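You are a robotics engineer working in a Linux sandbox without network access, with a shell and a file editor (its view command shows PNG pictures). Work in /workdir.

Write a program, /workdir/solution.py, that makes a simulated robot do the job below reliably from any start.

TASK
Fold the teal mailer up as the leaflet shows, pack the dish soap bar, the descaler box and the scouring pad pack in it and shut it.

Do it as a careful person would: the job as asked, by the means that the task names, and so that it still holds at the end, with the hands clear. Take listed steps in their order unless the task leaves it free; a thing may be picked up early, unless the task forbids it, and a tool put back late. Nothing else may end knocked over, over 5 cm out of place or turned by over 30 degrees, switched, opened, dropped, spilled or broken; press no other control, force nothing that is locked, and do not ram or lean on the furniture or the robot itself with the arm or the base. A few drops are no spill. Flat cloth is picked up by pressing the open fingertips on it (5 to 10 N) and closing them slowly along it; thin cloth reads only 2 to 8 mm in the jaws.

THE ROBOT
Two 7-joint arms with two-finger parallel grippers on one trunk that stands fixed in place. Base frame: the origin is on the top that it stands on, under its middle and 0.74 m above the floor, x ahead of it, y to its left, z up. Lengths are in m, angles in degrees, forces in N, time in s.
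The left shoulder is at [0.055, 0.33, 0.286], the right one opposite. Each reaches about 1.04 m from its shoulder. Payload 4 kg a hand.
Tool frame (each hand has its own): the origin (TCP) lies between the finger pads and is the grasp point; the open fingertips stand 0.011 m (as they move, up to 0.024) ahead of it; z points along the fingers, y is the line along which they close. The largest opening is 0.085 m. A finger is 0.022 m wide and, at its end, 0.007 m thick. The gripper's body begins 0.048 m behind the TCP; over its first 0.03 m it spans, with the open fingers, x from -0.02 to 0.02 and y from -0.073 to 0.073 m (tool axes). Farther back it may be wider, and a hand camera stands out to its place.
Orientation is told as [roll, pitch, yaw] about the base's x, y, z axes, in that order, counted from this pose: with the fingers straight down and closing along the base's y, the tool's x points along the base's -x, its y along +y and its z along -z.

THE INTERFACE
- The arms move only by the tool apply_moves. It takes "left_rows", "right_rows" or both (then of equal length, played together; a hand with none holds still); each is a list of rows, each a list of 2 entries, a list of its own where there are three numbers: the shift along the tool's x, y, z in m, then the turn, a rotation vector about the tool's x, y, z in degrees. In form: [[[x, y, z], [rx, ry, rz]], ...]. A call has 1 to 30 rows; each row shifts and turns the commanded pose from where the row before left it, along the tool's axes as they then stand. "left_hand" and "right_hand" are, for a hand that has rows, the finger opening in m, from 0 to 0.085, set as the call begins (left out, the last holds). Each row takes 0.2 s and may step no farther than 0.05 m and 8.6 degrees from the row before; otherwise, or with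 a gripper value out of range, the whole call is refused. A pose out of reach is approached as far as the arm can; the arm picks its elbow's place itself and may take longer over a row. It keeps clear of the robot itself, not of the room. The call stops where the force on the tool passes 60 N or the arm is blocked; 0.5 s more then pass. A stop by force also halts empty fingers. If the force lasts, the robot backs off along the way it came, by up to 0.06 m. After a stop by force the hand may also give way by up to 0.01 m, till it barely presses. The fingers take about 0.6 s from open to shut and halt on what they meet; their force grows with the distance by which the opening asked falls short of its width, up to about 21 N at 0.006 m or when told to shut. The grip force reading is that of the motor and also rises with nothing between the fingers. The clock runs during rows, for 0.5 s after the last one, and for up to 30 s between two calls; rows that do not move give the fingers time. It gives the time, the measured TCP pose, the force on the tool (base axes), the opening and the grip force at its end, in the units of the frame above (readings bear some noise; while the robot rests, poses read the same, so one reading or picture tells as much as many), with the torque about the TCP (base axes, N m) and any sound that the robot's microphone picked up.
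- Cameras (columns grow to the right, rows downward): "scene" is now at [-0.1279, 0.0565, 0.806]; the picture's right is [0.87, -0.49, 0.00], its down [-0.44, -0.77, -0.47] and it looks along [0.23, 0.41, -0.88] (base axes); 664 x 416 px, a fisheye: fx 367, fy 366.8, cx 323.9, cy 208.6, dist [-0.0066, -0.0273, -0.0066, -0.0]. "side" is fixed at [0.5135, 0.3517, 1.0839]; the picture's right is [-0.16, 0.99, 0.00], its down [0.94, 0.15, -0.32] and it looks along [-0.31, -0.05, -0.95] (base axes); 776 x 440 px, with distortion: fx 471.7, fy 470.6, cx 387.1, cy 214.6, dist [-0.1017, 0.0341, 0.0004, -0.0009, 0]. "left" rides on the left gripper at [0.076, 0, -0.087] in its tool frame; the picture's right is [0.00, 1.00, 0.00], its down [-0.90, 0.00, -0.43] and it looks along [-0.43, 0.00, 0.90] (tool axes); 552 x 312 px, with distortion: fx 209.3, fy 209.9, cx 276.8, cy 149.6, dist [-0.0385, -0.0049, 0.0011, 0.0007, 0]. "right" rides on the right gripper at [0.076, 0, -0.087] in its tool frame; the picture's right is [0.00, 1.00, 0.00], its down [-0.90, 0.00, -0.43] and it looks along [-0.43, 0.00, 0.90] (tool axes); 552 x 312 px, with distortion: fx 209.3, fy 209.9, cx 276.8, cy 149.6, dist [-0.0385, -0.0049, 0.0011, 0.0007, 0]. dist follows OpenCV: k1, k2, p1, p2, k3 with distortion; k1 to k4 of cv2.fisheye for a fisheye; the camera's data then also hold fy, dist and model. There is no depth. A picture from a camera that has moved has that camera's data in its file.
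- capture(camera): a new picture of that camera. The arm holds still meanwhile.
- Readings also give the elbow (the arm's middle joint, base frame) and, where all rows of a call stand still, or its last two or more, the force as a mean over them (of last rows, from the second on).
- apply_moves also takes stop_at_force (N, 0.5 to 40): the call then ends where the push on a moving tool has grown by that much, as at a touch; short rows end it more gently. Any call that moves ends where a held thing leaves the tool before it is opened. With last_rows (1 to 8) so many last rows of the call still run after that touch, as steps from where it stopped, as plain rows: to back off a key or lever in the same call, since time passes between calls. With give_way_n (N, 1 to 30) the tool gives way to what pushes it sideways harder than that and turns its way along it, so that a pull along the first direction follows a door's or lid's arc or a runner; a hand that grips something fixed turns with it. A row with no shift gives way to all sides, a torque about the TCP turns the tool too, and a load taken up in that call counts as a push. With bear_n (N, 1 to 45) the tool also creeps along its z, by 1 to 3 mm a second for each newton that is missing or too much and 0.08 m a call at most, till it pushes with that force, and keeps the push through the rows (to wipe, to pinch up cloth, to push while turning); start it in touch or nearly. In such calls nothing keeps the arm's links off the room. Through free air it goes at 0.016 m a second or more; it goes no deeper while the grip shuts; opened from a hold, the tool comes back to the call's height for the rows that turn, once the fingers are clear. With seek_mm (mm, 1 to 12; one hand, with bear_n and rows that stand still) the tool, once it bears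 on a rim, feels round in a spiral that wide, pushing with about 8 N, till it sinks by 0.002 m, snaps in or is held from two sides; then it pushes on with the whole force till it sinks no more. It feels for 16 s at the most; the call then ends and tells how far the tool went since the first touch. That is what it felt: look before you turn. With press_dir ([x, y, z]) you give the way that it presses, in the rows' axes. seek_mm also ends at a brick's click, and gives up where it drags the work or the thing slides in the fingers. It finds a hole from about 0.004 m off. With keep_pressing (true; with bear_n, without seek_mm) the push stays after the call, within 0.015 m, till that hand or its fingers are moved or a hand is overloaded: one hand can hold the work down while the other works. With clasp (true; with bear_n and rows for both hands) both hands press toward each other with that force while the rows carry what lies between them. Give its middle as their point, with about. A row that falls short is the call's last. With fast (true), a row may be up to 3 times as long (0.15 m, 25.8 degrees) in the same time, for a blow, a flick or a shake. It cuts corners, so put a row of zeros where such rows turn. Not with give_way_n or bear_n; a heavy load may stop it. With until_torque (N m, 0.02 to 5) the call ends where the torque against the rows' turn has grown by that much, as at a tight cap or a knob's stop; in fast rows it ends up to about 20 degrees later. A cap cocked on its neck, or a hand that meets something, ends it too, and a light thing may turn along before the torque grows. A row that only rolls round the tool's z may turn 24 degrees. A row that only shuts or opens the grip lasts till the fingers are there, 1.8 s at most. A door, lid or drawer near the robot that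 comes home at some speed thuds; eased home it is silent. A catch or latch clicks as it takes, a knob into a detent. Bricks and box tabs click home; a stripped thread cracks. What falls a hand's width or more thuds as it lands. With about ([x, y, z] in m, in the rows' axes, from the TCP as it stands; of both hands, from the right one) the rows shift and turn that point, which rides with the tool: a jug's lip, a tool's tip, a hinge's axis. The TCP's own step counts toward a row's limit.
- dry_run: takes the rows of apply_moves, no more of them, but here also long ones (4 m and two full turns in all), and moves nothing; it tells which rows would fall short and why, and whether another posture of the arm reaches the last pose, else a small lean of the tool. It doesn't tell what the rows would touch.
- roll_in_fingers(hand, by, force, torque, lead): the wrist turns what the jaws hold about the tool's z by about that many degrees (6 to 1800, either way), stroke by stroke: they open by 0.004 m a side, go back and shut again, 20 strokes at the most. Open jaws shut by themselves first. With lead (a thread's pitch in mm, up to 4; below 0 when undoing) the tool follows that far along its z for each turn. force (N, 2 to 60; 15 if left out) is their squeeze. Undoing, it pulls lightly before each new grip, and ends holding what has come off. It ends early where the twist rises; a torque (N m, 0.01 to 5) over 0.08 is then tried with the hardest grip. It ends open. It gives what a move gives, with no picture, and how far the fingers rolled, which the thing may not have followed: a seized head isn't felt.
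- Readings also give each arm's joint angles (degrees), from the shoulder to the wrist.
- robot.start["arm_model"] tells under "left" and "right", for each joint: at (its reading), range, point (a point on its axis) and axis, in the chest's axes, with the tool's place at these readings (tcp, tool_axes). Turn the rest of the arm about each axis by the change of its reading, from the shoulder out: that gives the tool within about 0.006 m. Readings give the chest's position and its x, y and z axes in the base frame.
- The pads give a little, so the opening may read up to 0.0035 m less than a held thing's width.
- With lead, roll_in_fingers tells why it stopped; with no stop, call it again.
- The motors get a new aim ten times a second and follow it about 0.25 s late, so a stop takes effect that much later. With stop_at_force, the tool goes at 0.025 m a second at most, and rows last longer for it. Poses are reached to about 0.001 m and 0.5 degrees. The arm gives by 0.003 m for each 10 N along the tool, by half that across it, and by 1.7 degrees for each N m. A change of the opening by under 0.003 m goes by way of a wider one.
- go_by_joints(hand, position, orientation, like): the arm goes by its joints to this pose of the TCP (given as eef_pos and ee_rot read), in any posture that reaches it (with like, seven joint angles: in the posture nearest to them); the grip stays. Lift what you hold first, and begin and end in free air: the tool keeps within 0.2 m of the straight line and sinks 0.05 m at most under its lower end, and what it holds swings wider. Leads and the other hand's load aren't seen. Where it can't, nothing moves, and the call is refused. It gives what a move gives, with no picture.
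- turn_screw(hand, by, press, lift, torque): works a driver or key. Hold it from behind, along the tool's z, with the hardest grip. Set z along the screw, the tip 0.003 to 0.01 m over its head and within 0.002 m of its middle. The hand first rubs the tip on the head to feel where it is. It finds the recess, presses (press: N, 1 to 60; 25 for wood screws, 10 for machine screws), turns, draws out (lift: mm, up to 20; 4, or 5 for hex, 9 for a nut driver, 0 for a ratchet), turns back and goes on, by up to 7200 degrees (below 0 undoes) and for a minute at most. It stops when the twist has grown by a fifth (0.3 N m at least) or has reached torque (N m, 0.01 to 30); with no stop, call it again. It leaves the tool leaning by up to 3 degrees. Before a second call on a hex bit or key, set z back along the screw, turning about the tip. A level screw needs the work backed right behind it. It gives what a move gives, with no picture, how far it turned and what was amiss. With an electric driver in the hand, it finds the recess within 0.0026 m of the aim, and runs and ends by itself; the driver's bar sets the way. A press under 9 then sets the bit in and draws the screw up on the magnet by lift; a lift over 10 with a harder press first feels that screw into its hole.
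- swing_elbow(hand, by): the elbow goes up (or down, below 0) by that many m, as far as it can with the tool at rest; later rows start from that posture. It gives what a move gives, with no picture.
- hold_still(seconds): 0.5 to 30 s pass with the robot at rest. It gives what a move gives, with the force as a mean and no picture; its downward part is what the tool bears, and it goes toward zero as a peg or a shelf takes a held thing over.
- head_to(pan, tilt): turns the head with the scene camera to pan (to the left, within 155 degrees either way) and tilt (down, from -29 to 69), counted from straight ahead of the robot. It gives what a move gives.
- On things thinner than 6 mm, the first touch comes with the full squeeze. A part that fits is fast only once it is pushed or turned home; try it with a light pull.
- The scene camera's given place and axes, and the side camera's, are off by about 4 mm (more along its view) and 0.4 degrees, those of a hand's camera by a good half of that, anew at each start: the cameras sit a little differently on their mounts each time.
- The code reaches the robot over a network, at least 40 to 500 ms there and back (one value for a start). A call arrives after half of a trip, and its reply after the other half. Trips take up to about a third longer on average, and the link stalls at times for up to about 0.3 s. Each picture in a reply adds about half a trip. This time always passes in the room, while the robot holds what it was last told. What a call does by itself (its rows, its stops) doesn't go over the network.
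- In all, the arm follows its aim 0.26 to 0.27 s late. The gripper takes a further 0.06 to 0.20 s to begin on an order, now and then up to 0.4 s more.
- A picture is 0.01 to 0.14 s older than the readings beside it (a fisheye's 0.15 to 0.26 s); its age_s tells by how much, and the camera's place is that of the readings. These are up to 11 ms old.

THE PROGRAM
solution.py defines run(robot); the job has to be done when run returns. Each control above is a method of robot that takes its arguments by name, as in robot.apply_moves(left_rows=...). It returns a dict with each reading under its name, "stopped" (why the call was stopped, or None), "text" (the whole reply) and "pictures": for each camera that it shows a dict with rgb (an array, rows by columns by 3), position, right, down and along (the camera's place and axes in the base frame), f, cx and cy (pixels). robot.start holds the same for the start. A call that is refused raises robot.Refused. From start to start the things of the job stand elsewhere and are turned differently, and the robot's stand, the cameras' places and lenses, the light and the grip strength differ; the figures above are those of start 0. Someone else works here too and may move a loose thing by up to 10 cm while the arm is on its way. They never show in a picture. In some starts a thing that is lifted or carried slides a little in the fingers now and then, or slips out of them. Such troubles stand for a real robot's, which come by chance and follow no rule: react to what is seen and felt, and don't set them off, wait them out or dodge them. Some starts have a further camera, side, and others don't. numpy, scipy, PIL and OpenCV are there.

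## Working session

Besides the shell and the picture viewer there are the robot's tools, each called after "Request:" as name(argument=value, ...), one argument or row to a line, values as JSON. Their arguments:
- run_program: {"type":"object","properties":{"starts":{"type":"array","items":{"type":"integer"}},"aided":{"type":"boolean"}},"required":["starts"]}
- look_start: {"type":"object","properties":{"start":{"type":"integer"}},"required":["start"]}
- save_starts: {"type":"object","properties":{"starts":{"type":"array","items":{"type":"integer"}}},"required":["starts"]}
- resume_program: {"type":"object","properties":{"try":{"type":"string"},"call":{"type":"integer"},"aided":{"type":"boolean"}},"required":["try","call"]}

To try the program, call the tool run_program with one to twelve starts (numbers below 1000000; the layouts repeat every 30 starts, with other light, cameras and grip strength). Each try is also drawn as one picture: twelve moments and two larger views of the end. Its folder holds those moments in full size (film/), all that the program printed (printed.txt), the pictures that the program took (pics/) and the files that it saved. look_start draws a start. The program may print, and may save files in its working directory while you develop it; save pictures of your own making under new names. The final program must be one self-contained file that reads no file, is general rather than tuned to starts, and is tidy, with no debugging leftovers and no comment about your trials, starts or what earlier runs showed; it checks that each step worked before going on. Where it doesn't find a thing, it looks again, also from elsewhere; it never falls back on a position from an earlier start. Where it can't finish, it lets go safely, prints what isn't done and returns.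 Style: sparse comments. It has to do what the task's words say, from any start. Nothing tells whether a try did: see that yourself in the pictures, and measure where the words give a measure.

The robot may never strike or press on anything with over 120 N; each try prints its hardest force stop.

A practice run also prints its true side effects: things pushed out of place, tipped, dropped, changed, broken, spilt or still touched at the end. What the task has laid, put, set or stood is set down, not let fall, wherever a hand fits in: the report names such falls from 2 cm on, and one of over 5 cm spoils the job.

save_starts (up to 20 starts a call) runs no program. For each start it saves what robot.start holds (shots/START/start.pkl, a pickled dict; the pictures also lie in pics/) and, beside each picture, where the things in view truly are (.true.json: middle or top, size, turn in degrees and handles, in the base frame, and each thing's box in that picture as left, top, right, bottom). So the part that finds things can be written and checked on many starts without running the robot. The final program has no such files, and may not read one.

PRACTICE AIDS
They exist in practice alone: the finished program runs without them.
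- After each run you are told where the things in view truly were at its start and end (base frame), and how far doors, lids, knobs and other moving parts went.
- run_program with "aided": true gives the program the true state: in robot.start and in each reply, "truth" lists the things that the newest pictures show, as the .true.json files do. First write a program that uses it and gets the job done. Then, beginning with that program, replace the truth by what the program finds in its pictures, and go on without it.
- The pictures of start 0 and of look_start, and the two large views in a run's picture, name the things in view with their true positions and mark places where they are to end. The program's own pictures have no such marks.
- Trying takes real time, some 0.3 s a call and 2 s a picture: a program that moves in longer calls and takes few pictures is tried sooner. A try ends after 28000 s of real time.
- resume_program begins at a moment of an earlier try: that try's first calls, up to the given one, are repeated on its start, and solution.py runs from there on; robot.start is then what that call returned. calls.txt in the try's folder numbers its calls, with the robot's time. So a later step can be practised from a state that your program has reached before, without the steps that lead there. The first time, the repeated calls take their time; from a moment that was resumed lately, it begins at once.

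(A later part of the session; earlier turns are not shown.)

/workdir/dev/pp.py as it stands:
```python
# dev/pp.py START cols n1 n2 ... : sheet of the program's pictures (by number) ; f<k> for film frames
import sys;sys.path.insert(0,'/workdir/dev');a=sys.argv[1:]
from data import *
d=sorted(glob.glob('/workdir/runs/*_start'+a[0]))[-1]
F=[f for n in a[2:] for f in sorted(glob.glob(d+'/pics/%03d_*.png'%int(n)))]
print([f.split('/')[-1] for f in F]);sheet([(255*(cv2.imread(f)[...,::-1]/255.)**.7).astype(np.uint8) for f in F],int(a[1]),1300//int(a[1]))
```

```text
truly, parts that move: teal mailer left front ear turns from 90 (shut) to 0 (open) degrees: -0 at the start, -28.8 to 156.7 on the way, 89.5 at the end; teal mailer front wall turns from 90 (shut) to 0 (open) degrees: -0 at the start, -0 to 147.7 on the way, 90.2 at the end; teal mailer left outer wall turns from 90 (shut) to 0 (open) degrees: -0 at the start, -5.7 to 90 on the way, 89.7 at the end; teal mailer left wall top turns from 90 (shut) to 0 (open) degrees: 0 at the start, 0 to 98.1 on the way, 80.6 at the end; teal mailer left inner wall turns from 90 (shut) to 0 (open) degrees: 0 at the start, 0 to 108.3 on the way, 98.7 at the end; teal mailer right front ear turns from 90 (shut) to 0 (open) degrees: -0 at the start, -28.8 to 158.2 on the way, 89.5 at the end; teal mailer left back ear turns from 90 (shut) to 0 (open) degrees: 0 at the start, -20.8 to 162.5 on the way, 89.6 at the end; teal mailer back wall turns from 90 (shut) to 0 (open) degrees: -0 at the start, -0 to 145.9 on the way, 90.2 at the end

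start 153: the program ran to its end; ended at 1772 s after 957 calls; force stops 0; side effects: none; picture: runs/080_start153/film.png
truly, at the start (base frame, m): teal mailer middle [0.344, -0.399, 0.002], turned 102.0 degrees; dish soap bar middle [0.196, 0.122, 0.009], turned 137.0 degrees; teal mailer inside top [0.34, -0.399, 0.003], turned 102.0 degrees; descaler box middle [0.27, 0.299, 0.008], turned 84.0 degrees; scouring pad pack middle [0.06, -0.121, 0.008], turned 62.0 degrees; teal mailer left outer wall middle [0.371, -0.526, 0.002], turned to -0.0 degrees (shut 90.0, open 0.0); teal mailer left wall top middle [0.38, -0.565, 0.002], turned to 0.0 degrees (shut 90.0, open 0.0); teal mailer left front ear middle [0.454, -0.491, 0.002], turned to -0.0 degrees (shut 90.0, open 0.0); teal mailer left back ear middle [0.282, -0.528, 0.002], turned to 0.0 degrees (shut 90.0, open 0.0); teal mailer left inner wall middle [0.388, -0.603, 0.002], turned to 0.0 degrees (shut 90.0, open 0.0); teal mailer front wall middle [0.431, -0.38, 0.002], turned to -0.0 degrees (shut 90.0, open 0.0); teal mailer back wall middle [0.257, -0.417, 0.002], turned to -0.0 degrees (shut 90.0, open 0.0); union nut middle [0.41, 0.07, 0.013], turned 92.0 degrees; teal mailer left lid wing middle [0.195, -0.542, 0.002], turned to 0.0 degrees (shut 90.0, open 0.0); teal mailer lid middle [0.172, -0.435, 0.002], turned to -0.0 degrees (shut 90.0, open 0.0); teal mailer right front ear middle [0.406, -0.27, 0.002], turned to -0.0 degrees (shut 90.0, open 0.0)
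truly, at the end (base frame, m): teal mailer middle [0.393, -0.164, 0.002], turned 57.0 degrees; teal mailer inside top [0.39, -0.162, 0.003], turned 57.0 degrees; descaler box middle [0.39, -0.164, 0.028], turned -33.0 degrees; scouring pad pack middle [0.391, -0.158, 0.044], turned 147.0 degrees; teal mailer lid middle [0.393, -0.164, 0.073], turned to 91.1 degrees (shut 90.0, open 0.0); teal mailer right wall top middle [0.442, -0.088, 0.075], turned to 85.0 degrees (shut 90.0, open 0.0); teal mailer left wall top middle [0.344, -0.24, 0.075], turned to 80.4 degrees (shut 90.0, open 0.0); teal mailer back wall middle [0.349, -0.136, 0.038], turned to 91.0 degrees (shut 90.0, open 0.0); teal mailer right lid wing middle [0.434, -0.096, 0.046], turned to 93.8 degrees (shut 90.0, open 0.0); teal mailer left lid wing middle [0.348, -0.231, 0.046], turned to 93.5 degrees (shut 90.0, open 0.0); teal mailer tuck flap middle [0.435, -0.191, 0.038], turned to 88.5 degrees (shut 90.0, open 0.0); teal mailer front wall middle [0.438, -0.193, 0.038], turned to 89.3 degrees (shut 90.0, open 0.0); teal mailer right inner wall middle [0.44, -0.092, 0.039], turned to 94.4 degrees (shut 90.0, open 0.0); teal mailer left inner wall middle [0.346, -0.237, 0.04], turned to 99.0 degrees (shut 90.0, open 0.0); teal mailer right back ear middle [0.418, -0.073, 0.036], turned to 89.5 degrees (shut 90.0, open 0.0); teal mailer right outer wall middle [0.443, -0.086, 0.038], turned to 89.6 degrees (shut 90.0, open 0.0)
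truly, parts that move: teal mailer left outer wall turns from 90 (shut) to 0 (open) degrees: -0 at the start, -5.5 to 90.2 on the way, 89.7 at the end; teal mailer left wall top turns from 90 (shut) to 0 (open) degrees: 0 at the start, -0.1 to 98.2 on the way, 80.4 at the end; teal mailer left front ear turns from 90 (shut) to 0 (open) degrees: -0 at the start, -28.4 to 157.6 on the way, 89.5 at the end; teal mailer left back ear turns from 90 (shut) to 0 (open) degrees: 0 at the start, -20.4 to 161.7 on the way, 89.4 at the end; teal mailer left inner wall turns from 90 (shut) to 0 (open) degrees: 0 at the start, 0 to 109.7 on the way, 99 at the end; teal mailer front wall turns from 90 (shut) to 0 (open) degrees: -0 at the start, -0 to 147.6 on the way, 89.3 at the end; teal mailer back wall turns from 90 (shut) to 0 (open) degrees: -0 at the start, -0 to 145.8 on the way, 91 at the end; teal mailer left lid wing turns from 90 (shut) to 0 (open) degrees: 0 at the start, 0 to 165.5 on the way, 93.5 at the end
folding a wing in: stopped (left hand): the arm was blocked (upper arm on something outside); the commanded pose is now the measured one
folding a wing in: stopped (left hand): the arm was blocked (upper arm on something outside); the commanded pose is now the measured one
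folding a wing in: stopped (left hand): the arm was blocked (upper arm on something outside); the commanded pose is now the measured one

start 154: the program ran to its end; ended at 1518 s after 841 calls; force stops 0; side effects: none; picture: runs/080_start154/film.png
truly, at the start (base frame, m): teal mailer middle [0.09, -0.136, 0.002], turned 31.0 degrees; dish soap bar middle [0.386, 0.325, 0.009], turned -128.0 degrees; teal mailer inside top [0.088, -0.132, 0.003], turned 31.0 degrees; descaler box middle [0.49, 0.139, 0.008], turned -50.0 degrees; scouring pad pack middle [0.241, 0.193, 0.008], turned 32.0 degrees; union nut middle [0.375, 0.007, 0.013], turned 47.0 degrees; teal mailer right inner wall middle [0.269, -0.028, 0.002], turned to 0.0 degrees (shut 90.0, open 0.0); teal mailer right front ear middle [0.232, -0.153, 0.002], turned to -0.0 degrees (shut 90.0, open 0.0); teal mailer right wall top middle [0.235, -0.048, 0.002], turned to 0.0 degrees (shut 90.0, open 0.0); teal mailer right outer wall middle [0.201, -0.069, 0.002], turned to -0.0 degrees (shut 90.0, open 0.0); teal mailer right back ear middle [0.142, -0.002, 0.002], turned to 0.0 degrees (shut 90.0, open 0.0); teal mailer front wall middle [0.135, -0.212, 0.002], turned to -0.0 degrees (shut 90.0, open 0.0)
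truly, at the end (base frame, m): teal mailer middle [0.244, -0.086, 0.002], turned -144.0 degrees; dish soap bar middle [0.244, -0.088, 0.012], turned 127.0 degrees; teal mailer inside top [0.246, -0.089, 0.003], turned -144.0 degrees; descaler box middle [0.245, -0.088, 0.028], turned 127.0 degrees; scouring pad pack middle [0.245, -0.087, 0.044], turned 127.0 degrees; teal mailer right wall top middle [0.171, -0.139, 0.075], turned to 84.3 degrees (shut 90.0, open 0.0); teal mailer lid middle [0.244, -0.086, 0.072], turned to 91.4 degrees (shut 90.0, open 0.0); teal mailer back wall middle [0.274, -0.128, 0.038], turned to 91.1 degrees (shut 90.0, open 0.0); teal mailer right lid wing middle [0.181, -0.135, 0.046], turned to 95.9 degrees (shut 90.0, open 0.0); teal mailer right back ear middle [0.188, -0.162, 0.036], turned to 89.5 degrees (shut 90.0, open 0.0); teal mailer left wall top middle [0.316, -0.033, 0.075], turned to 81.7 degrees (shut 90.0, open 0.0); teal mailer right inner wall middle [0.174, -0.137, 0.039], turned to 95.1 degrees (shut 90.0, open 0.0); teal mailer right outer wall middle [0.168, -0.141, 0.038], turned to 89.7 degrees (shut 90.0, open 0.0); teal mailer right front ear middle [0.153, -0.115, 0.037], turned to 89.5 degrees (shut 90.0, open 0.0); teal mailer left lid wing middle [0.31, -0.041, 0.046], turned to 93.8 degrees (shut 90.0, open 0.0); teal mailer left back ear middle [0.333, -0.056, 0.036], turned to 89.5 degrees (shut 90.0, open 0.0)
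truly, parts that move: teal mailer right inner wall turns from 90 (shut) to 0 (open) degrees: 0 at the start, 0 to 115.5 on the way, 95.1 at the end; teal mailer right front ear turns from 90 (shut) to 0 (open) degrees: -0 at the start, -27.9 to 156.7 on the way, 89.5 at the end; teal mailer right wall top turns from 90 (shut) to 0 (open) degrees: 0 at the start, 0 to 86.2 on the way, 84.3 at the end; teal mailer right outer wall turns from 90 (shut) to 0 (open) degrees: -0 at the start, -0.2 to 90 on the way, 89.7 at the end; teal mailer right back ear turns from 90 (shut) to 0 (open) degrees: 0 at the start, -6.5 to 150.1 on the way, 89.5 at the end; teal mailer front wall turns from 90 (shut) to 0 (open) degrees: -0 at the start, -0 to 147.3 on the way, 89.3 at the end; teal mailer right lid wing turns from 90 (shut) to 0 (open) degrees: 0 at the start, 0 to 170.8 on the way, 95.9 at the end; teal mailer back wall turns from 90 (shut) to 0 (open) degrees: -0 at the start, -0.2 to 146.2 on the way, 91.1 at the end

start 155: the program ran to its end; ended at 1802 s after 963 calls; force stops 0; side effects: none; picture: runs/080_start155/film.png
truly, at the start (base frame, m): teal mailer middle [0.253, -0.268, 0.002], turned 106.0 degrees; dish soap bar middle [0.139, 0.244, 0.009], turned -168.0 degrees; teal mailer inside top [0.249, -0.269, 0.003], turned 106.0 degrees; descaler box middle [0.12, 0.099, 0.008], turned 17.0 degrees; scouring pad pack middle [0.274, 0.078, 0.008], turned -145.0 degrees; teal mailer left front ear middle [0.369, -0.353, 0.002], turned to -0.0 degrees (shut 90.0, open 0.0); teal mailer front wall middle [0.338, -0.243, 0.002], turned to -0.0 degrees (shut 90.0, open 0.0); union nut middle [0.36, 0.07, 0.013], turned 92.0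 degrees; teal mailer left outer wall middle [0.289, -0.393, 0.002], turned to -0.0 degrees (shut 90.0, open 0.0); teal mailer left wall top middle [0.3, -0.431, 0.002], turned to 0.0 degrees (shut 90.0, open 0.0); teal mailer left inner wall middle [0.311, -0.469, 0.002], turned to 0.0 degrees (shut 90.0, open 0.0); teal mailer right front ear middle [0.306, -0.135, 0.002], turned to -0.0 degrees (shut 90.0, open 0.0); teal mailer left back ear middle [0.2, -0.401, 0.002], turned to 0.0 degrees (shut 90.0, open 0.0); teal mailer back wall middle [0.167, -0.293, 0.002], turned to -0.0 degrees (shut 90.0, open 0.0); teal mailer right outer wall middle [0.217, -0.143, 0.002], turned to -0.0 degrees (shut 90.0, open 0.0); teal mailer right wall top middle [0.206, -0.105, 0.002], turned to 0.0 degrees (shut 90.0, open 0.0)
truly, at the end (base frame, m): teal mailer middle [0.304, -0.211, 0.002], turned 3.0 degrees; dish soap bar middle [0.305, -0.206, 0.012], turned 93.0 degrees; teal mailer inside top [0.304, -0.207, 0.003], turned 3.0 degrees; descaler box middle [0.305, -0.208, 0.028], turned -87.0 degrees; scouring pad pack middle [0.304, -0.208, 0.044], turned -87.0 degrees; teal mailer right wall top middle [0.394, -0.207, 0.075], turned to 78.0 degrees (shut 90.0, open 0.0); teal mailer lid middle [0.304, -0.21, 0.072], turned to 92.2 degrees (shut 90.0, open 0.0); teal mailer right lid wing middle [0.383, -0.204, 0.045], turned to 95.1 degrees (shut 90.0, open 0.0); teal mailer back wall middle [0.302, -0.159, 0.038], turned to 90.4 degrees (shut 90.0, open 0.0); teal mailer right back ear middle [0.393, -0.178, 0.036], turned to 89.5 degrees (shut 90.0, open 0.0); teal mailer right inner wall middle [0.39, -0.207, 0.04], turned to 101.3 degrees (shut 90.0, open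 0.0); teal mailer right outer wall middle [0.397, -0.207, 0.038], turned to 89.7 degrees (shut 90.0, open 0.0); teal mailer left wall top middle [0.214, -0.216, 0.075], turned to 80.9 degrees (shut 90.0, open 0.0); teal mailer right front ear middle [0.396, -0.236, 0.037], turned to 89.5 degrees (shut 90.0, open 0.0); teal mailer left lid wing middle [0.224, -0.212, 0.045], turned to 94.0 degrees (shut 90.0, open 0.0); teal mailer tuck flap middle [0.306, -0.261, 0.037], turned to 87.4 degrees (shut 90.0, open 0.0)
truly, parts that move: teal mailer left front ear turns from 90 (shut) to 0 (open) degrees: -0 at the start, -29.6 to 156.9 on the way, 89.5 at the end; teal mailer front wall turns from 90 (shut) to 0 (open) degrees: -0 at the start, -0 to 147.9 on the way, 90 at the end; teal mailer left outer wall turns from 90 (shut) to 0 (open) degrees: -0 at the start, -4.4 to 90.1 on the way, 89.7 at the end; teal mailer left wall top turns from 90 (shut) to 0 (open) degrees: 0 at the start, 0 to 98.1 on the way, 80.9 at the end; teal mailer left inner wall turns from 90 (shut) to 0 (open) degrees: 0 at the start, 0 to 109.8 on the way, 98.5 at the end; teal mailer right front ear turns from 90 (shut) to 0 (open) degrees: -0 at the start, -29.6 to 156 on the way, 89.5 at the end; teal mailer left back ear turns from 90 (shut) to 0 (open) degrees: 0 at the start, -21.2 to 158.8 on the way, 89.4 at the end; teal mailer back wall turns from 90 (shut) to 0 (open) degrees: -0 at the start, -0.1 to 146.1 on the way, 90.4 at the end

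start 156: the program ran to its end; ended at 1657 s after 850 calls; force stops 0; side effects: none; picture: runs/080_start156/film.png
truly, at the start (base frame, m): teal mailer middle [0.231, -0.287, 0.002], turned 65.0 degrees; dish soap bar middle [0.242, 0.322, 0.009], turned 176.0 degrees; teal mailer inside top [0.227, -0.285, 0.003], turned 65.0 degrees; descaler box middle [0.306, 0.224, 0.008], turned -40.0 degrees; scouring pad pack middle [0.081, 0.133, 0.008], turned -56.0 degrees; union nut middle [0.31, 0.12, 0.013], turned 92.0 degrees; teal mailer right front ear middle [0.358, -0.22, 0.002], turned to -0.0 degrees (shut 90.0, open 0.0); teal mailer right outer wall middle [0.285, -0.169, 0.002], turned to -0.0 degrees (shut 90.0, open 0.0); teal mailer right wall top middle [0.302, -0.133, 0.002], turned to 0.0 degrees (shut 90.0, open 0.0); teal mailer right inner wall middle [0.318, -0.097, 0.002], turned to 0.0 degrees (shut 90.0, open 0.0); teal mailer front wall middle [0.312, -0.324, 0.002], turned to -0.0 degrees (shut 90.0, open 0.0); teal mailer right back ear middle [0.199, -0.148, 0.002], turned to 0.0 degrees (shut 90.0, open 0.0); teal mailer left front ear middle [0.263, -0.426, 0.002], turned to -0.0 degrees (shut 90.0, open 0.0); teal mailer back wall middle [0.15, -0.25, 0.002], turned to -0.0 degrees (shut 90.0, open 0.0); teal mailer left outer wall middle [0.177, -0.405, 0.002], turned to -0.0 degrees (shut 90.0, open 0.0); teal mailer right lid wing middle [0.117, -0.115, 0.002], turned to 0.0 degrees (shut 90.0, open 0.0)
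truly, at the end (base frame, m): teal mailer middle [0.306, -0.383, 0.002], turned 139.0 degrees; dish soap bar middle [0.242, 0.322, 0.009], turned 176.0 degrees; teal mailer inside top [0.303, -0.386, 0.003], turned 139.0 degrees; descaler box middle [0.306, 0.224, 0.008], turned -40.0 degrees; scouring pad pack middle [0.081, 0.133, 0.008], turned -56.0 degrees; teal mailer front wall middle [0.34, -0.344, 0.038], turned to 90.2 degrees (shut 90.0, open 0.0); teal mailer tuck flap middle [0.268, -0.426, 0.209], turned to -8.0 degrees (shut 90.0, open 0.0); teal mailer left wall top middle [0.373, -0.443, 0.075], turned to 80.1 degrees (shut 90.0, open 0.0); teal mailer left lid wing middle [0.353, -0.495, 0.125], turned to -0.3 degrees (shut 90.0, open 0.0); teal mailer left front ear middle [0.392, -0.421, 0.036], turned to 89.5 degrees (shut 90.0, open 0.0); teal mailer lid middle [0.271, -0.423, 0.126], turned to 0.2 degrees (shut 90.0, open 0.0); teal mailer right wall top middle [0.238, -0.324, 0.075], turned to 81.8 degrees (shut 90.0, open 0.0); teal mailer right front ear middle [0.257, -0.302, 0.036], turned to 89.5 degrees (shut 90.0, open 0.0); teal mailer left inner wall middle [0.371, -0.44, 0.04], turned to 99.3 degrees (shut 90.0, open 0.0); teal mailer left outer wall middle [0.376, -0.445, 0.038], turned to 89.7 degrees (shut 90.0, open 0.0); teal mailer right inner wall middle [0.241, -0.326, 0.04], turned to 97.5 degrees (shut 90.0, open 0.0)
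truly, parts that move: teal mailer right front ear turns from 90 (shut) to 0 (open) degrees: -0 at the start, -31.5 to 158.2 on the way, 89.5 at the end; teal mailer right outer wall turns from 90 (shut) to 0 (open) degrees: -0 at the start, -0.1 to 90.3 on the way, 89.7 at the end; teal mailer right wall top turns from 90 (shut) to 0 (open) degrees: 0 at the start, 0 to 82.8 on the way, 81.8 at the end; teal mailer right inner wall turns from 90 (shut) to 0 (open) degrees: 0 at the start, 0 to 122.6 on the way, 97.5 at the end; teal mailer front wall turns from 90 (shut) to 0 (open) degrees: -0 at the start, -0 to 148.3 on the way, 90.2 at the end; teal mailer right back ear turns from 90 (shut) to 0 (open) degrees: 0 at the start, -21.8 to 148 on the way, 89.5 at the end; teal mailer left front ear turns from 90 (shut) to 0 (open) degrees: -0 at the start, -31.5 to 156.1 on the way, 89.5 at the end; teal mailer back wall turns from 90 (shut) to 0 (open) degrees: -0 at the start, -0 to 146.3 on the way, 89.9 at the end
locking a side: the mailer is not in sight
locking a side: the mailer is not in sight
locking a side: the mailer is not in sight
locking a side: the mailer is not in sight
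creasing the tuck: the mailer is not in sight
creasing the tuck: the mailer is not in sight
creasing the tuck: the mailer is not in sight
creasing the tuck: the mailer is not in sight
creasing the tuck: the mailer is not in sight
creasing the tuck: the mailer is not in sight
creasing the tuck: the mailer is not in sight
creasing the tuck: the mailer is not in sight
creasing the tuck: the mailer is not in sight
creasing the tuck: the mailer is not in sight
creasing the tuck: the mailer is not in sight
creasing the tuck: the mailer is not in sight
creasing the tuck: the mailer is not in sight
creasing the tuck: the mailer is not in sight
creasing the tuck: the mailer is not in sight
creasing the tuck: the mailer is not in sight
creasing the tuck: the mailer is not in sight
creasing the tuck: the mailer is not in sight
creasing the tuck: the mailer is not in sight
creasing the tuck: the mailer is not in sight
creasing the tuck: the mailer is not in sight
creasing the tuck: the mailer is not in sight
creasing the tuck: the mailer is not in sight
creasing the tuck: the mailer is not in sight
creasing the tuck: the mailer is not in sight
creasing the tuck: the mailer is not in sight
creasing the tuck: the mailer is not in sight
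creasing the tuck: the mailer is not in sight
creasing the tuck: the mailer is not in sight
creasing the tuck: it failed again and again
Not done: creasing the tuck and the steps after it.

start 157: the program ran to its end; ended at 1410 s after 812 calls; force stops 0; side effects: none; picture: runs/080_start157/film.png
truly, at the start (base frame, m): teal mailer middle [0.272, -0.311, 0.002], turned 67.0 degrees; dish soap bar middle [0.28, 0.279, 0.009], turned 154.0 degrees; teal mailer inside top [0.268, -0.309, 0.003], turned 67.0 degrees; descaler box middle [0.348, 0.166, 0.008], turned -38.0 degrees; scouring pad pack middle [0.224, -0.058, 0.008], turned 175.0 degrees; union nut middle [0.36, 0.07, 0.013], turned 92.0 degrees; teal mailer right inner wall middle [0.353, -0.118, 0.002], turned to 0.0 degrees (shut 90.0, open 0.0); teal mailer right wall top middle [0.338, -0.154, 0.002], turned to 0.0 degrees (shut 90.0, open 0.0); teal mailer right outer wall middle [0.322, -0.191, 0.002], turned to -0.0 degrees (shut 90.0, open 0.0); teal mailer right back ear middle [0.235, -0.173, 0.002], turned to 0.0 degrees (shut 90.0, open 0.0); teal mailer right front ear middle [0.396, -0.241, 0.002], turned to -0.0 degrees (shut 90.0, open 0.0); teal mailer front wall middle [0.353, -0.345, 0.002], turned to -0.0 degrees (shut 90.0, open 0.0); teal mailer right lid wing middle [0.152, -0.142, 0.002], turned to 0.0 degrees (shut 90.0, open 0.0); teal mailer left front ear middle [0.308, -0.449, 0.002], turned to -0.0 degrees (shut 90.0, open 0.0); teal mailer left outer wall middle [0.221, -0.431, 0.002], turned to -0.0 degrees (shut 90.0, open 0.0); teal mailer back wall middle [0.19, -0.276, 0.002], turned to -0.0 degrees (shut 90.0, open 0.0)
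truly, at the end (base frame, m): teal mailer middle [0.339, -0.187, 0.002], turned -124.0 degrees; dish soap bar middle [0.34, -0.192, 0.012], turned -32.0 degrees; teal mailer inside top [0.343, -0.189, 0.003], turned -124.0 degrees; descaler box middle [0.342, -0.188, 0.028], turned 146.0 degrees; scouring pad pack middle [0.343, -0.189, 0.044], turned -33.0 degrees; teal mailer right wall top middle [0.289, -0.262, 0.075], turned to 85.6 degrees (shut 90.0, open 0.0); teal mailer lid middle [0.339, -0.187, 0.072], turned to 91.3 degrees (shut 90.0, open 0.0); teal mailer right lid wing middle [0.297, -0.255, 0.046], turned to 93.9 degrees (shut 90.0, open 0.0); teal mailer right back ear middle [0.313, -0.278, 0.036], turned to 89.5 degrees (shut 90.0, open 0.0); teal mailer back wall middle [0.382, -0.216, 0.038], turned to 91.0 degrees (shut 90.0, open 0.0); teal mailer right inner wall middle [0.291, -0.259, 0.039], turned to 93.8 degrees (shut 90.0, open 0.0); teal mailer right outer wall middle [0.287, -0.265, 0.038], turned to 89.6 degrees (shut 90.0, open 0.0); teal mailer right front ear middle [0.265, -0.246, 0.037], turned to 89.5 degrees (shut 90.0, open 0.0); teal mailer left wall top middle [0.389, -0.112, 0.075], turned to 80.7 degrees (shut 90.0, open 0.0); teal mailer tuck flap middle [0.298, -0.16, 0.037], turned to 88.4 degrees (shut 90.0, open 0.0); teal mailer front wall middle [0.295, -0.158, 0.038], turned to 89.3 degrees (shut 90.0, open 0.0)
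truly, parts that move: teal mailer right inner wall turns from 90 (shut) to 0 (open) degrees: 0 at the start, 0 to 123.4 on the way, 93.8 at the end; teal mailer right wall top turns from 90 (shut) to 0 (open) degrees: 0 at the start, 0 to 87.4 on the way, 85.6 at the end; teal mailer right outer wall turns from 90 (shut) to 0 (open) degrees: -0 at the start, -0 to 90.3 on the way, 89.6 at the end; teal mailer right back ear turns from 90 (shut) to 0 (open) degrees: 0 at the start, -20.8 to 147.6 on the way, 89.5 at the end; teal mailer right front ear turns from 90 (shut) to 0 (open) degrees: -0 at the start, -33.4 to 155.2 on the way, 89.5 at the end; teal mailer front wall turns from 90 (shut) to 0 (open) degrees: -0 at the start, -0 to 148.8 on the way, 89.3 at the end; teal mailer right lid wing turns from 90 (shut) to 0 (open) degrees: 0 at the start, 0 to 167.1 on the way, 93.9 at the end; teal mailer left front ear turns from 90 (shut) to 0 (open) degrees: -0 at the start, -33.4 to 157.4 on the way, 89.5 at the end
packing the dish soap bar: the right arm fell short of its aim

start 160: the program ran to its end; ended at 1414 s after 835 calls; force stops 0; side effects: none; picture: runs/080_start160/film.png
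truly, at the start (base frame, m): teal mailer middle [0.127, -0.152, 0.002], turned 17.0 degrees; dish soap bar middle [0.431, 0.122, 0.009], turned -132.0 degrees; teal mailer inside top [0.126, -0.148, 0.003], turned 17.0 degrees; descaler box middle [0.402, 0.425, 0.008], turned 73.0 degrees; scouring pad pack middle [0.354, 0.184, 0.008], turned -151.0 degrees; teal mailer right front ear middle [0.261, -0.202, 0.002], turned to -0.0 degrees (shut 90.0, open 0.0); teal mailer right inner wall middle [0.327, -0.091, 0.002], turned to 0.0 degrees (shut 90.0, open 0.0); teal mailer right wall top middle [0.289, -0.102, 0.002], turned to 0.0 degrees (shut 90.0, open 0.0); union nut middle [0.445, 0.007, 0.013], turned 47.0 degrees; teal mailer right outer wall middle [0.251, -0.114, 0.002], turned to -0.0 degrees (shut 90.0, open 0.0); teal mailer front wall middle [0.153, -0.237, 0.002], turned to -0.0 degrees (shut 90.0, open 0.0)
truly, at the end (base frame, m): teal mailer middle [0.305, -0.087, 0.002], turned -160.0 degrees; dish soap bar middle [0.305, -0.091, 0.012], turned -69.0 degrees; teal mailer inside top [0.306, -0.091, 0.003], turned -160.0 degrees; descaler box middle [0.304, -0.09, 0.028], turned -69.0 degrees; scouring pad pack middle [0.304, -0.091, 0.044], turned -70.0 degrees; teal mailer lid middle [0.305, -0.088, 0.072], turned to 91.5 degrees (shut 90.0, open 0.0); teal mailer right wall top middle [0.22, -0.118, 0.075], turned to 81.5 degrees (shut 90.0, open 0.0); teal mailer back wall middle [0.322, -0.136, 0.038], turned to 90.9 degrees (shut 90.0, open 0.0); teal mailer left wall top middle [0.389, -0.057, 0.075], turned to 81.8 degrees (shut 90.0, open 0.0); teal mailer right lid wing middle [0.23, -0.117, 0.046], turned to 94.2 degrees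 (shut 90.0, open 0.0); union nut middle [0.445, 0.007, 0.013], turned 47.0 degrees; teal mailer right back ear middle [0.23, -0.145, 0.036], turned to 89.5 degrees (shut 90.0, open 0.0); teal mailer right inner wall middle [0.224, -0.117, 0.04], turned to 97.9 degrees (shut 90.0, open 0.0); teal mailer right outer wall middle [0.217, -0.119, 0.038], turned to 89.7 degrees (shut 90.0, open 0.0); teal mailer left back ear middle [0.399, -0.084, 0.036], turned to 89.5 degrees (shut 90.0, open 0.0); teal mailer left outer wall middle [0.393, -0.056, 0.038], turned to 89.7 degrees (shut 90.0, open 0.0)
truly, parts that move: teal mailer right front ear turns from 90 (shut) to 0 (open) degrees: -0 at the start, -28.5 to 155.9 on the way, 89.5 at the end; teal mailer right inner wall turns from 90 (shut) to 0 (open) degrees: 0 at the start, 0 to 110.1 on the way, 97.9 at the end; teal mailer right wall top turns from 90 (shut) to 0 (open) degrees: 0 at the start, 0 to 97.7 on the way, 81.5 at the end; teal mailer right outer wall turns from 90 (shut) to 0 (open) degrees: -0 at the start, -1.1 to 90.3 on the way, 89.7 at the end; teal mailer front wall turns from 90 (shut) to 0 (open) degrees: -0 at the start, -0 to 147.6 on the way, 89.5 at the end; teal mailer right back ear turns from 90 (shut) to 0 (open) degrees: 0 at the start, -6 to 161.6 on the way, 89.5 at the end; teal mailer right lid wing turns from 90 (shut) to 0 (open) degrees: 0 at the start, -0.5 to 168.5 on the way, 94.2 at the end; teal mailer back wall turns from 90 (shut) to 0 (open) degrees: -0 at the start, -0 to 145.9 on the way, 90.9 at the end

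start 162: the program ran to its end; ended at 1531 s after 845 calls; force stops 0; side effects: none; picture: runs/080_start162/film.png
truly, at the start (base frame, m): teal mailer middle [0.242, -0.378, 0.002], turned 89.0 degrees; dish soap bar middle [0.295, 0.245, 0.009], turned 89.0 degrees; teal mailer inside top [0.238, -0.378, 0.003], turned 89.0 degrees; descaler box middle [0.193, 0.245, 0.008], turned 43.0 degrees; scouring pad pack middle [0.268, 0.035, 0.008], turned 113.0 degrees; union nut middle [0.36, 0.07, 0.013], turned 92.0 degrees; teal mailer right inner wall middle [0.246, -0.169, 0.002], turned to 0.0 degrees (shut 90.0, open 0.0); teal mailer left front ear middle [0.328, -0.492, 0.002], turned to -0.0 degrees (shut 90.0, open 0.0); teal mailer right wall top middle [0.245, -0.208, 0.002], turned to 0.0 degrees (shut 90.0, open 0.0); teal mailer front wall middle [0.331, -0.379, 0.002], turned to -0.0 degrees (shut 90.0, open 0.0); teal mailer right front ear middle [0.332, -0.266, 0.002], turned to -0.0 degrees (shut 90.0, open 0.0); teal mailer right outer wall middle [0.245, -0.248, 0.002], turned to -0.0 degrees (shut 90.0, open 0.0); teal mailer left outer wall middle [0.24, -0.508, 0.002], turned to -0.0 degrees (shut 90.0, open 0.0); teal mailer left wall top middle [0.24, -0.547, 0.002], turned to 0.0 degrees (shut 90.0, open 0.0); teal mailer right back ear middle [0.157, -0.263, 0.002], turned to 0.0 degrees (shut 90.0, open 0.0); teal mailer left inner wall middle [0.239, -0.587, 0.002], turned to 0.0 degrees (shut 90.0, open 0.0)
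truly, at the end (base frame, m): teal mailer middle [0.312, -0.218, 0.002], turned 1.0 degrees; dish soap bar middle [0.312, -0.212, 0.012], turned 91.0 degrees; descaler box middle [0.315, -0.215, 0.028], turned 91.0 degrees; scouring pad pack middle [0.32, -0.217, 0.044], turned 92.0 degrees; teal mailer right wall top middle [0.402, -0.216, 0.075], turned to 85.4 degrees (shut 90.0, open 0.0); teal mailer lid middle [0.312, -0.217, 0.072], turned to 92.4 degrees (shut 90.0, open 0.0); teal mailer right lid wing middle [0.392, -0.213, 0.045], turned to 93.6 degrees (shut 90.0, open 0.0); teal mailer back wall middle [0.311, -0.166, 0.038], turned to 90.2 degrees (shut 90.0, open 0.0); teal mailer right inner wall middle [0.399, -0.217, 0.039], turned to 94.0 degrees (shut 90.0, open 0.0); teal mailer right outer wall middle [0.406, -0.216, 0.038], turned to 89.6 degrees (shut 90.0, open 0.0); teal mailer left wall top middle [0.222, -0.221, 0.075], turned to 80.2 degrees (shut 90.0, open 0.0); teal mailer right front ear middle [0.403, -0.245, 0.036], turned to 89.5 degrees (shut 90.0, open 0.0); teal mailer left lid wing middle [0.232, -0.217, 0.045], turned to 93.8 degrees (shut 90.0, open 0.0); teal mailer tuck flap middle [0.313, -0.268, 0.037], turned to 87.2 degrees (shut 90.0, open 0.0); teal mailer front wall middle [0.313, -0.271, 0.038], turned to 90.2 degrees (shut 90.0, open 0.0); teal mailer left back ear middle [0.221, -0.191, 0.037], turned to 89.5 degrees (shut 90.0, open 0.0)
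truly, parts that move: teal mailer right inner wall turns from 90 (shut) to 0 (open) degrees: 0 at the start, 0 to 113 on the way, 94 at the end; teal mailer left front ear turns from 90 (shut) to 0 (open) degrees: -0 at the start, -31.5 to 159.2 on the way, 89.5 at the end; teal mailer right wall top turns from 90 (shut) to 0 (open) degrees: 0 at the start, 0 to 86.5 on the way, 85.4 at the end; teal mailer front wall turns from 90 (shut) to 0 (open) degrees: -0 at the start, -0 to 148.4 on the way, 90.2 at the end; teal mailer right front ear turns from 90 (shut) to 0 (open) degrees: -0 at the start, -31.5 to 157.2 on the way, 89.5 at the end; teal mailer right outer wall turns from 90 (shut) to 0 (open) degrees: -0 at the start, -0.1 to 90.2 on the way, 89.6 at the end; teal mailer left outer wall turns from 90 (shut) to 0 (open) degrees: -0 at the start, -6.3 to 90.3 on the way, 89.7 at the end; teal mailer left wall top turns from 90 (shut) to 0 (open) degrees: 0 at the start, 0 to 98 on the way, 80.2 at the end
packing the dish soap bar: stopped in row 3 (left hand): the held thing left the tool; the commanded pose is now the measured one
packing the descaler box: no free way for the right arm
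packing the scouring pad pack: stopped in row 11 (left hand): the held thing left the tool; the commanded pose is now the measured one

start 164: the program ran to its end; ended at 1454 s after 801 calls; force stops 0; side effects: none; picture: runs/080_start164/film.png
truly, at the start (base frame, m): teal mailer middle [0.15, -0.133, 0.002], turned 79.0 degrees; dish soap bar middle [0.499, 0.376, 0.009], turned -47.0 degrees; teal mailer inside top [0.146, -0.132, 0.003], turned 79.0 degrees; descaler box middle [0.459, 0.18, 0.008], turned -152.0 degrees; scouring pad pack middle [0.223, 0.382, 0.008], turned -124.0 degrees; union nut middle [0.445, 0.078, 0.013], turned 47.0 degrees; teal mailer right front ear middle [0.258, -0.039, 0.002], turned to -0.0 degrees (shut 90.0, open 0.0); teal mailer front wall middle [0.237, -0.15, 0.002], turned to -0.0 degrees (shut 90.0, open 0.0); teal mailer right outer wall middle [0.175, -0.005, 0.002], turned to -0.0 degrees (shut 90.0, open 0.0); teal mailer right wall top middle [0.183, 0.034, 0.002], turned to 0.0 degrees (shut 90.0, open 0.0); teal mailer right inner wall middle [0.19, 0.072, 0.002], turned to 0.0 degrees (shut 90.0, open 0.0); teal mailer left front ear middle [0.214, -0.261, 0.002], turned to -0.0 degrees (shut 90.0, open 0.0); teal mailer right back ear middle [0.086, -0.005, 0.002], turned to 0.0 degrees (shut 90.0, open 0.0)
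truly, at the end (base frame, m): teal mailer middle [0.3, -0.014, 0.002], turned -162.0 degrees; dish soap bar middle [0.3, -0.017, 0.012], turned 108.0 degrees; teal mailer inside top [0.302, -0.018, 0.003], turned -162.0 degrees; descaler box middle [0.301, -0.017, 0.028], turned 108.0 degrees; scouring pad pack middle [0.301, -0.015, 0.044], turned -72.0 degrees; teal mailer lid middle [0.3, -0.014, 0.072], turned to 91.3 degrees (shut 90.0, open 0.0); teal mailer right wall top middle [0.215, -0.042, 0.075], turned to 78.9 degrees (shut 90.0, open 0.0); teal mailer left wall top middle [0.386, 0.014, 0.075], turned to 81.5 degrees (shut 90.0, open 0.0); teal mailer back wall middle [0.316, -0.064, 0.038], turned to 91.0 degrees (shut 90.0, open 0.0); union nut middle [0.448, 0.079, 0.013], turned 44.0 degrees; teal mailer right back ear middle [0.223, -0.069, 0.036], turned to 89.5 degrees (shut 90.0, open 0.0); teal mailer left outer wall middle [0.389, 0.015, 0.038], turned to 89.7 degrees (shut 90.0, open 0.0); teal mailer left lid wing middle [0.378, 0.008, 0.046], turned to 93.2 degrees (shut 90.0, open 0.0); teal mailer right inner wall middle [0.218, -0.041, 0.04], turned to 100.4 degrees (shut 90.0, open 0.0); teal mailer left inner wall middle [0.383, 0.012, 0.04], turned to 97.9 degrees (shut 90.0, open 0.0); teal mailer left back ear middle [0.395, -0.014, 0.036], turned to 89.5 degrees (shut 90.0, open 0.0)
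truly, parts that move: teal mailer right front ear turns from 90 (shut) to 0 (open) degrees: -0 at the start, -30.2 to 157 on the way, 89.5 at the end; teal mailer front wall turns from 90 (shut) to 0 (open) degrees: -0 at the start, -0 to 148.1 on the way, 89.3 at the end; teal mailer right outer wall turns from 90 (shut) to 0 (open) degrees: -0 at the start, -0 to 90.3 on the way, 89.7 at the end; teal mailer right wall top turns from 90 (shut) to 0 (open) degrees: 0 at the start, 0 to 80.6 on the way, 78.9 at the end; teal mailer right inner wall turns from 90 (shut) to 0 (open) degrees: 0 at the start, 0 to 112.9 on the way, 100.4 at the end; teal mailer left front ear turns from 90 (shut) to 0 (open) degrees: -0 at the start, -30.2 to 157.1 on the way, 89.5 at the end; teal mailer right back ear turns from 90 (shut) to 0 (open) degrees: 0 at the start, -6.1 to 149.9 on the way, 89.5 at the end; teal mailer back wall turns from 90 (shut) to 0 (open) degrees: -0 at the start, -0 to 145.6 on the way, 91 at the end

start 165: the program ran to its end; ended at 2032 s after 1045 calls; force stops 10, the hardest at 73 N; side effects: none; picture: runs/080_start165/film.png
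truly, at the start (base frame, m): teal mailer middle [0.228, -0.289, 0.002], turned 69.0 degrees; dish soap bar middle [0.17, 0.286, 0.009], turned -18.0 degrees; teal mailer inside top [0.224, -0.288, 0.003], turned 69.0 degrees; descaler box middle [0.308, 0.231, 0.008], turned -173.0 degrees; scouring pad pack middle [0.186, 0.004, 0.008], turned 14.0 degrees; union nut middle [0.31, 0.12, 0.013], turned 92.0 degrees; teal mailer front wall middle [0.311, -0.321, 0.002], turned to -0.0 degrees (shut 90.0, open 0.0); teal mailer right front ear middle [0.35, -0.215, 0.002], turned to -0.0 degrees (shut 90.0, open 0.0); teal mailer right outer wall middle [0.274, -0.168, 0.002], turned to -0.0 degrees (shut 90.0, open 0.0); teal mailer left front ear middle [0.269, -0.427, 0.002], turned to -0.0 degrees (shut 90.0, open 0.0); teal mailer right wall top middle [0.289, -0.131, 0.002], turned to 0.0 degrees (shut 90.0, open 0.0); teal mailer right inner wall middle [0.303, -0.094, 0.002], turned to 0.0 degrees (shut 90.0, open 0.0); teal mailer left outer wall middle [0.181, -0.411, 0.002], turned to -0.0 degrees (shut 90.0, open 0.0); teal mailer back wall middle [0.145, -0.257, 0.002], turned to -0.0 degrees (shut 90.0, open 0.0); teal mailer right back ear middle [0.187, -0.152, 0.002], turned to 0.0 degrees (shut 90.0, open 0.0); teal mailer left wall top middle [0.167, -0.448, 0.002], turned to 0.0 degrees (shut 90.0, open 0.0)
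truly, at the end (base frame, m): teal mailer middle [0.303, -0.381, 0.002], turned -67.0 degrees; dish soap bar middle [0.17, 0.286, 0.009], turned -18.0 degrees; teal mailer inside top [0.307, -0.379, 0.003], turned -67.0 degrees; descaler box middle [0.308, 0.231, 0.008], turned -173.0 degrees; scouring pad pack middle [0.186, 0.004, 0.008], turned 14.0 degrees; teal mailer tuck flap middle [0.373, -0.35, 0.206], turned to -16.8 degrees (shut 90.0, open 0.0); teal mailer right lid wing middle [0.37, -0.449, 0.127], turned to 74.7 degrees (shut 90.0, open 0.0); teal mailer lid middle [0.358, -0.357, 0.125], turned to -2.1 degrees (shut 90.0, open 0.0); teal mailer left lid wing middle [0.315, -0.257, 0.124], turned to -0.5 degrees (shut 90.0, open 0.0); teal mailer right inner wall middle [0.368, -0.532, 0.088], turned to -65.3 degrees (shut 90.0, open 0.0); teal mailer left wall top middle [0.267, -0.298, 0.075], turned to 82.6 degrees (shut 90.0, open 0.0); teal mailer front wall middle [0.255, -0.401, 0.038], turned to 90.7 degrees (shut 90.0, open 0.0); teal mailer right wall top middle [0.358, -0.508, 0.061], turned to 58.3 degrees (shut 90.0, open 0.0); teal mailer right front ear middle [0.313, -0.476, 0.036], turned to 87.3 degrees (shut 90.0, open 0.0); teal mailer right back ear middle [0.367, -0.451, 0.038], turned to 89.7 degrees (shut 90.0, open 0.0); teal mailer back wall middle [0.353, -0.359, 0.038], turned to 87.4 degrees (shut 90.0, open 0.0)
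truly, parts that move: teal mailer front wall turns from 90 (shut) to 0 (open) degrees: -0 at the start, -0 to 148.5 on the way, 90.7 at the end; teal mailer right front ear turns from 90 (shut) to 0 (open) degrees: -0 at the start, -32.3 to 156.6 on the way, 87.3 at the end; teal mailer right outer wall turns from 90 (shut) to 0 (open) degrees: -0 at the start, -1.1 to 91 on the way, 49.8 at the end; teal mailer left front ear turns from 90 (shut) to 0 (open) degrees: -0 at the start, -32.3 to 157.8 on the way, 89.5 at the end; teal mailer right wall top turns from 90 (shut) to 0 (open) degrees: 0 at the start, -8.6 to 100.6 on the way, 58.3 at the end; teal mailer right inner wall turns from 90 (shut) to 0 (open) degrees: 0 at the start, -136.5 to 7.5 on the way, -65.3 at the end; teal mailer left outer wall turns from 90 (shut) to 0 (open) degrees: -0 at the start, -6.2 to 90.4 on the way, 89.7 at the end; teal mailer back wall turns from 90 (shut) to 0 (open) degrees: -0 at the start, -0 to 145 on the way, 87.4 at the end
locking a side: stopped in row 2 (left hand): the force on the tool passed its limit at 66 N (the readings are from after the stop); the commanded pose is now the measured one
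locking a side: stopped in row 2 (left hand): the force on the tool passed its limit at 65 N (the readings are from after the stop); the commanded pose is now the measured one
locking a side: stopped in row 4 (left hand): the force on the tool passed its limit at 64 N (the readings are from after the stop); the commanded pose is now the measured one
locking a side: the mailer is not where it was
locking a side: stopped in row 18 (right hand): the force on the tool passed its limit at 67 N (the readings are from after the stop); the commanded pose is now the measured one
locking a side: stopped in row 18 (right hand): the force on the tool passed its limit at 73 N (the readings are from after the stop); the commanded pose is now the measured one
locking a side: stopped in row 18 (right hand): the force on the tool passed its limit at 70 N (the readings are from after the stop); the commanded pose is now the measured one
locking a side: stopped in row 18 (right hand): the force on the tool passed its limit at 64 N (the readings are from after the stop); the commanded pose is now the measured one
locking a side: stopped in row 18 (right hand): the force on the tool passed its limit at 70 N (the readings are from after the stop); the commanded pose is now the measured one
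locking a side: stopped in row 18 (right hand): the force on the tool passed its limit at 71 N (the readings are from after the stop); the commanded pose is now the measured one
locking a side: stopped in row 18 (right hand): the force on the tool passed its limit at 68 N (the readings are from after the stop); the commanded pose is now the measured one
locking a side: it failed again and again
Not done: locking a side and the steps after it.
```

```bash
cd /workdir; ls runs/080_start165/pics | grep png | awk -F_ '{printf "%s%s ", $1, substr($2,1,1)}' | cut -c1-1500; echo; cat runs/080_start165/pics/$(ls runs/080_start165/pics | grep json | sed -n 60p) | tr -d ' \n' | cut -c1-700; echo; ls runs/080_start165/film
```

```text
000l 000r 000s 000s 002s 019s 020s 021l 022r 023s 024s 025l 026r 033l 039l 047l 053r 058r 065r 066s 067s 068s 069l 070r 079s 080l 081r 094s 095l 1004s 1005r 100s 101l 1022r 1027s 1028r 102r 1032s 1033l 1034r 1047s 1048r 1060s 1061r 1075r 1080s 1081r 113s 114r 121r 126s 127r 143s 144r 163s 164l 165r 174s 175r 193s 194r 199r 206s 207r 215s 216l 217r 229s 230l 231r 244s 245l 246r 251l 259s 260l 261r 268s 269l 270r 283l 288s 289l 290r 308s 309r 320s 321l 322r 343l 349s 350l 351r 367s 368l 369r 379s 380r 388s 389r 394r 399s 400r 420s 421r 434s 435l 436r 448l 452s 453l 454r 469s 470r 487s 488l 489r 501s 502l 503r 522l 527s 528l 529r 535s 536l 537r 548s 549l 550r 561s 562l 563r 582l 587s 588l 589r 595s 596l 597r 610s 611l 612r 623s 624l 625r 643l 648s 649l 655s 656l 658l 663s 664l 668s 669l 688s 689l 700s 701r 711s 712r 729r 734s 735l 736r 745s 746l 747r 763s 764l 765r 776s 777r 787s 788r 802r 807s 808r 813s 814l 815r 827s 828r 838s 839r 856r 862s 863r 869s 870l 871r 882s 883r 893s 894r 908r 914s 915r 926s 927l 928r 940s 941r 952s 953r 969r 974s 975r 980s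 981l 982r 992s 993r 

{"position":[-0.1038,0.0002,0.7988],"right":[0.0005,-1.0,0.0002],"down":[-0.9322,-0.0005,-0.3618],"along":[0.3618,0.0,-0.9322],"f":367.0,"cx":323.9,"cy":208.6,"fy":366.8,"dist":[-0.0066,-0.0273,-0.0066,-0.0],"model":"fisheye","age_s":0.212}

00_0s.png
01_166s.png
02_463s.png
03_851s.png
04_1088s.png
05_1294s.png
06_1513s.png
07_1621s.png
08_1737s.png
09_1840s.png
10_1938s.png
11_2032s.png
```

View /workdir/runs/080_start165/film.png

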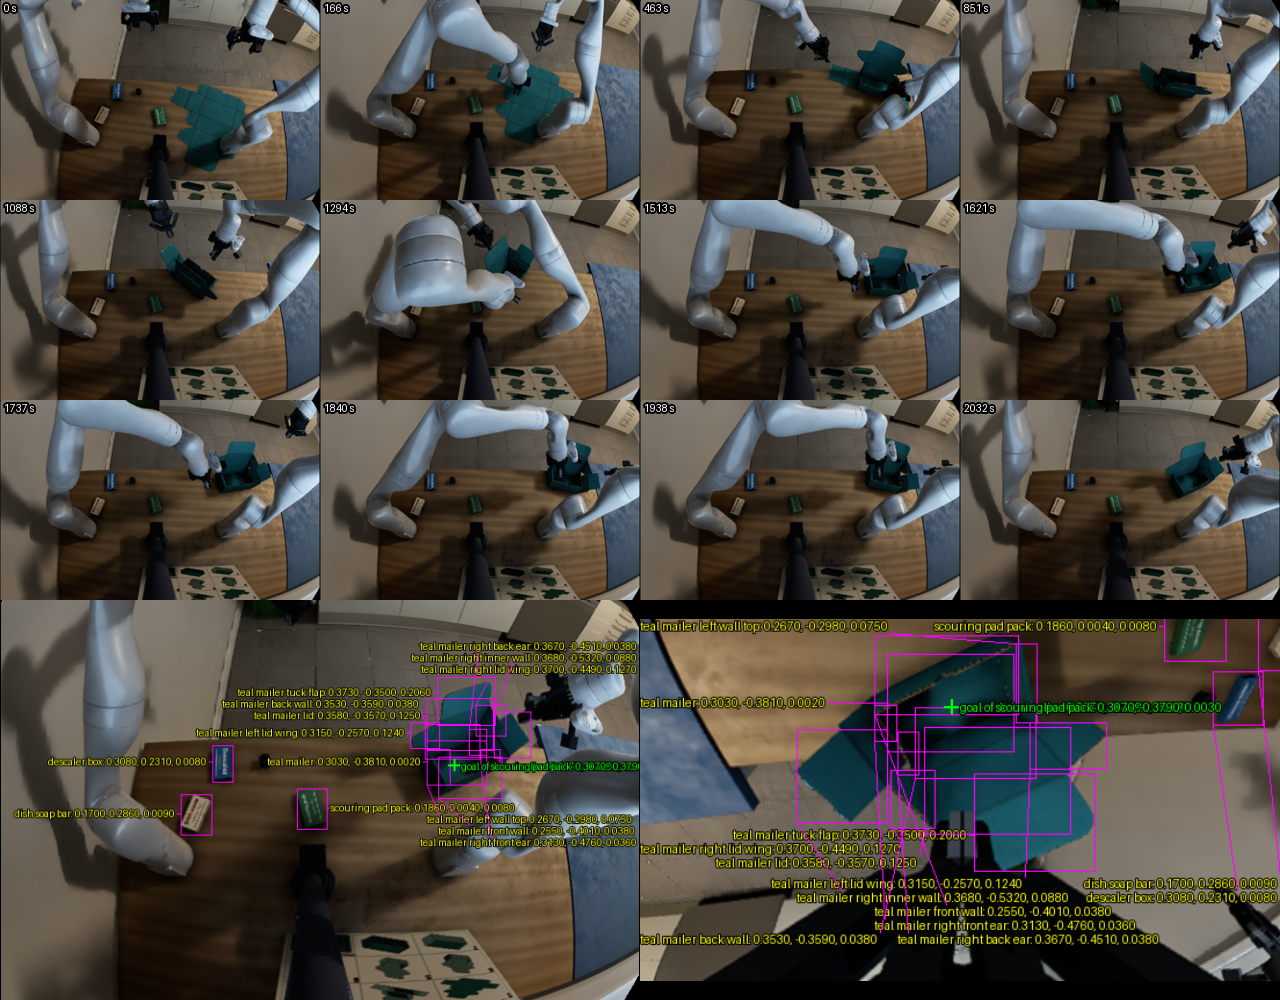

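```bash
cd /workdir && export OMP_NUM_THREADS=1 && python dev/pp.py 165 4 399 400 420 421 434 435 436 448 452 453 454 469 470 487 488 489 501 502 503 522; awk '$1>=380 && $1<=520 && $4=="capture"{printf "%s:%d ",$1,$2}' runs/080_start165/calls.txt
```

```text
['399_scene.png', '400_right.png', '420_scene.png', '421_right.png', '434_scene.png', '435_left.png', '436_right.png', '448_left.png', '452_scene.png', '453_left.png', '454_right.png', '469_scene.png', '470_right.png', '487_scene.png', '488_left.png', '489_right.png', '501_scene.png', '502_left.png', '503_right.png', '522_left.png']
383:751 384:751 397:784 398:785 399:785 411:812 415:817 416:818 417:818 432:850 433:850 450:888 451:888 452:888 464:913 465:913 466:914 485:949 490:955 491:955 492:956 498:974 499:975 500:975 511:998 512:998 513:999 
```

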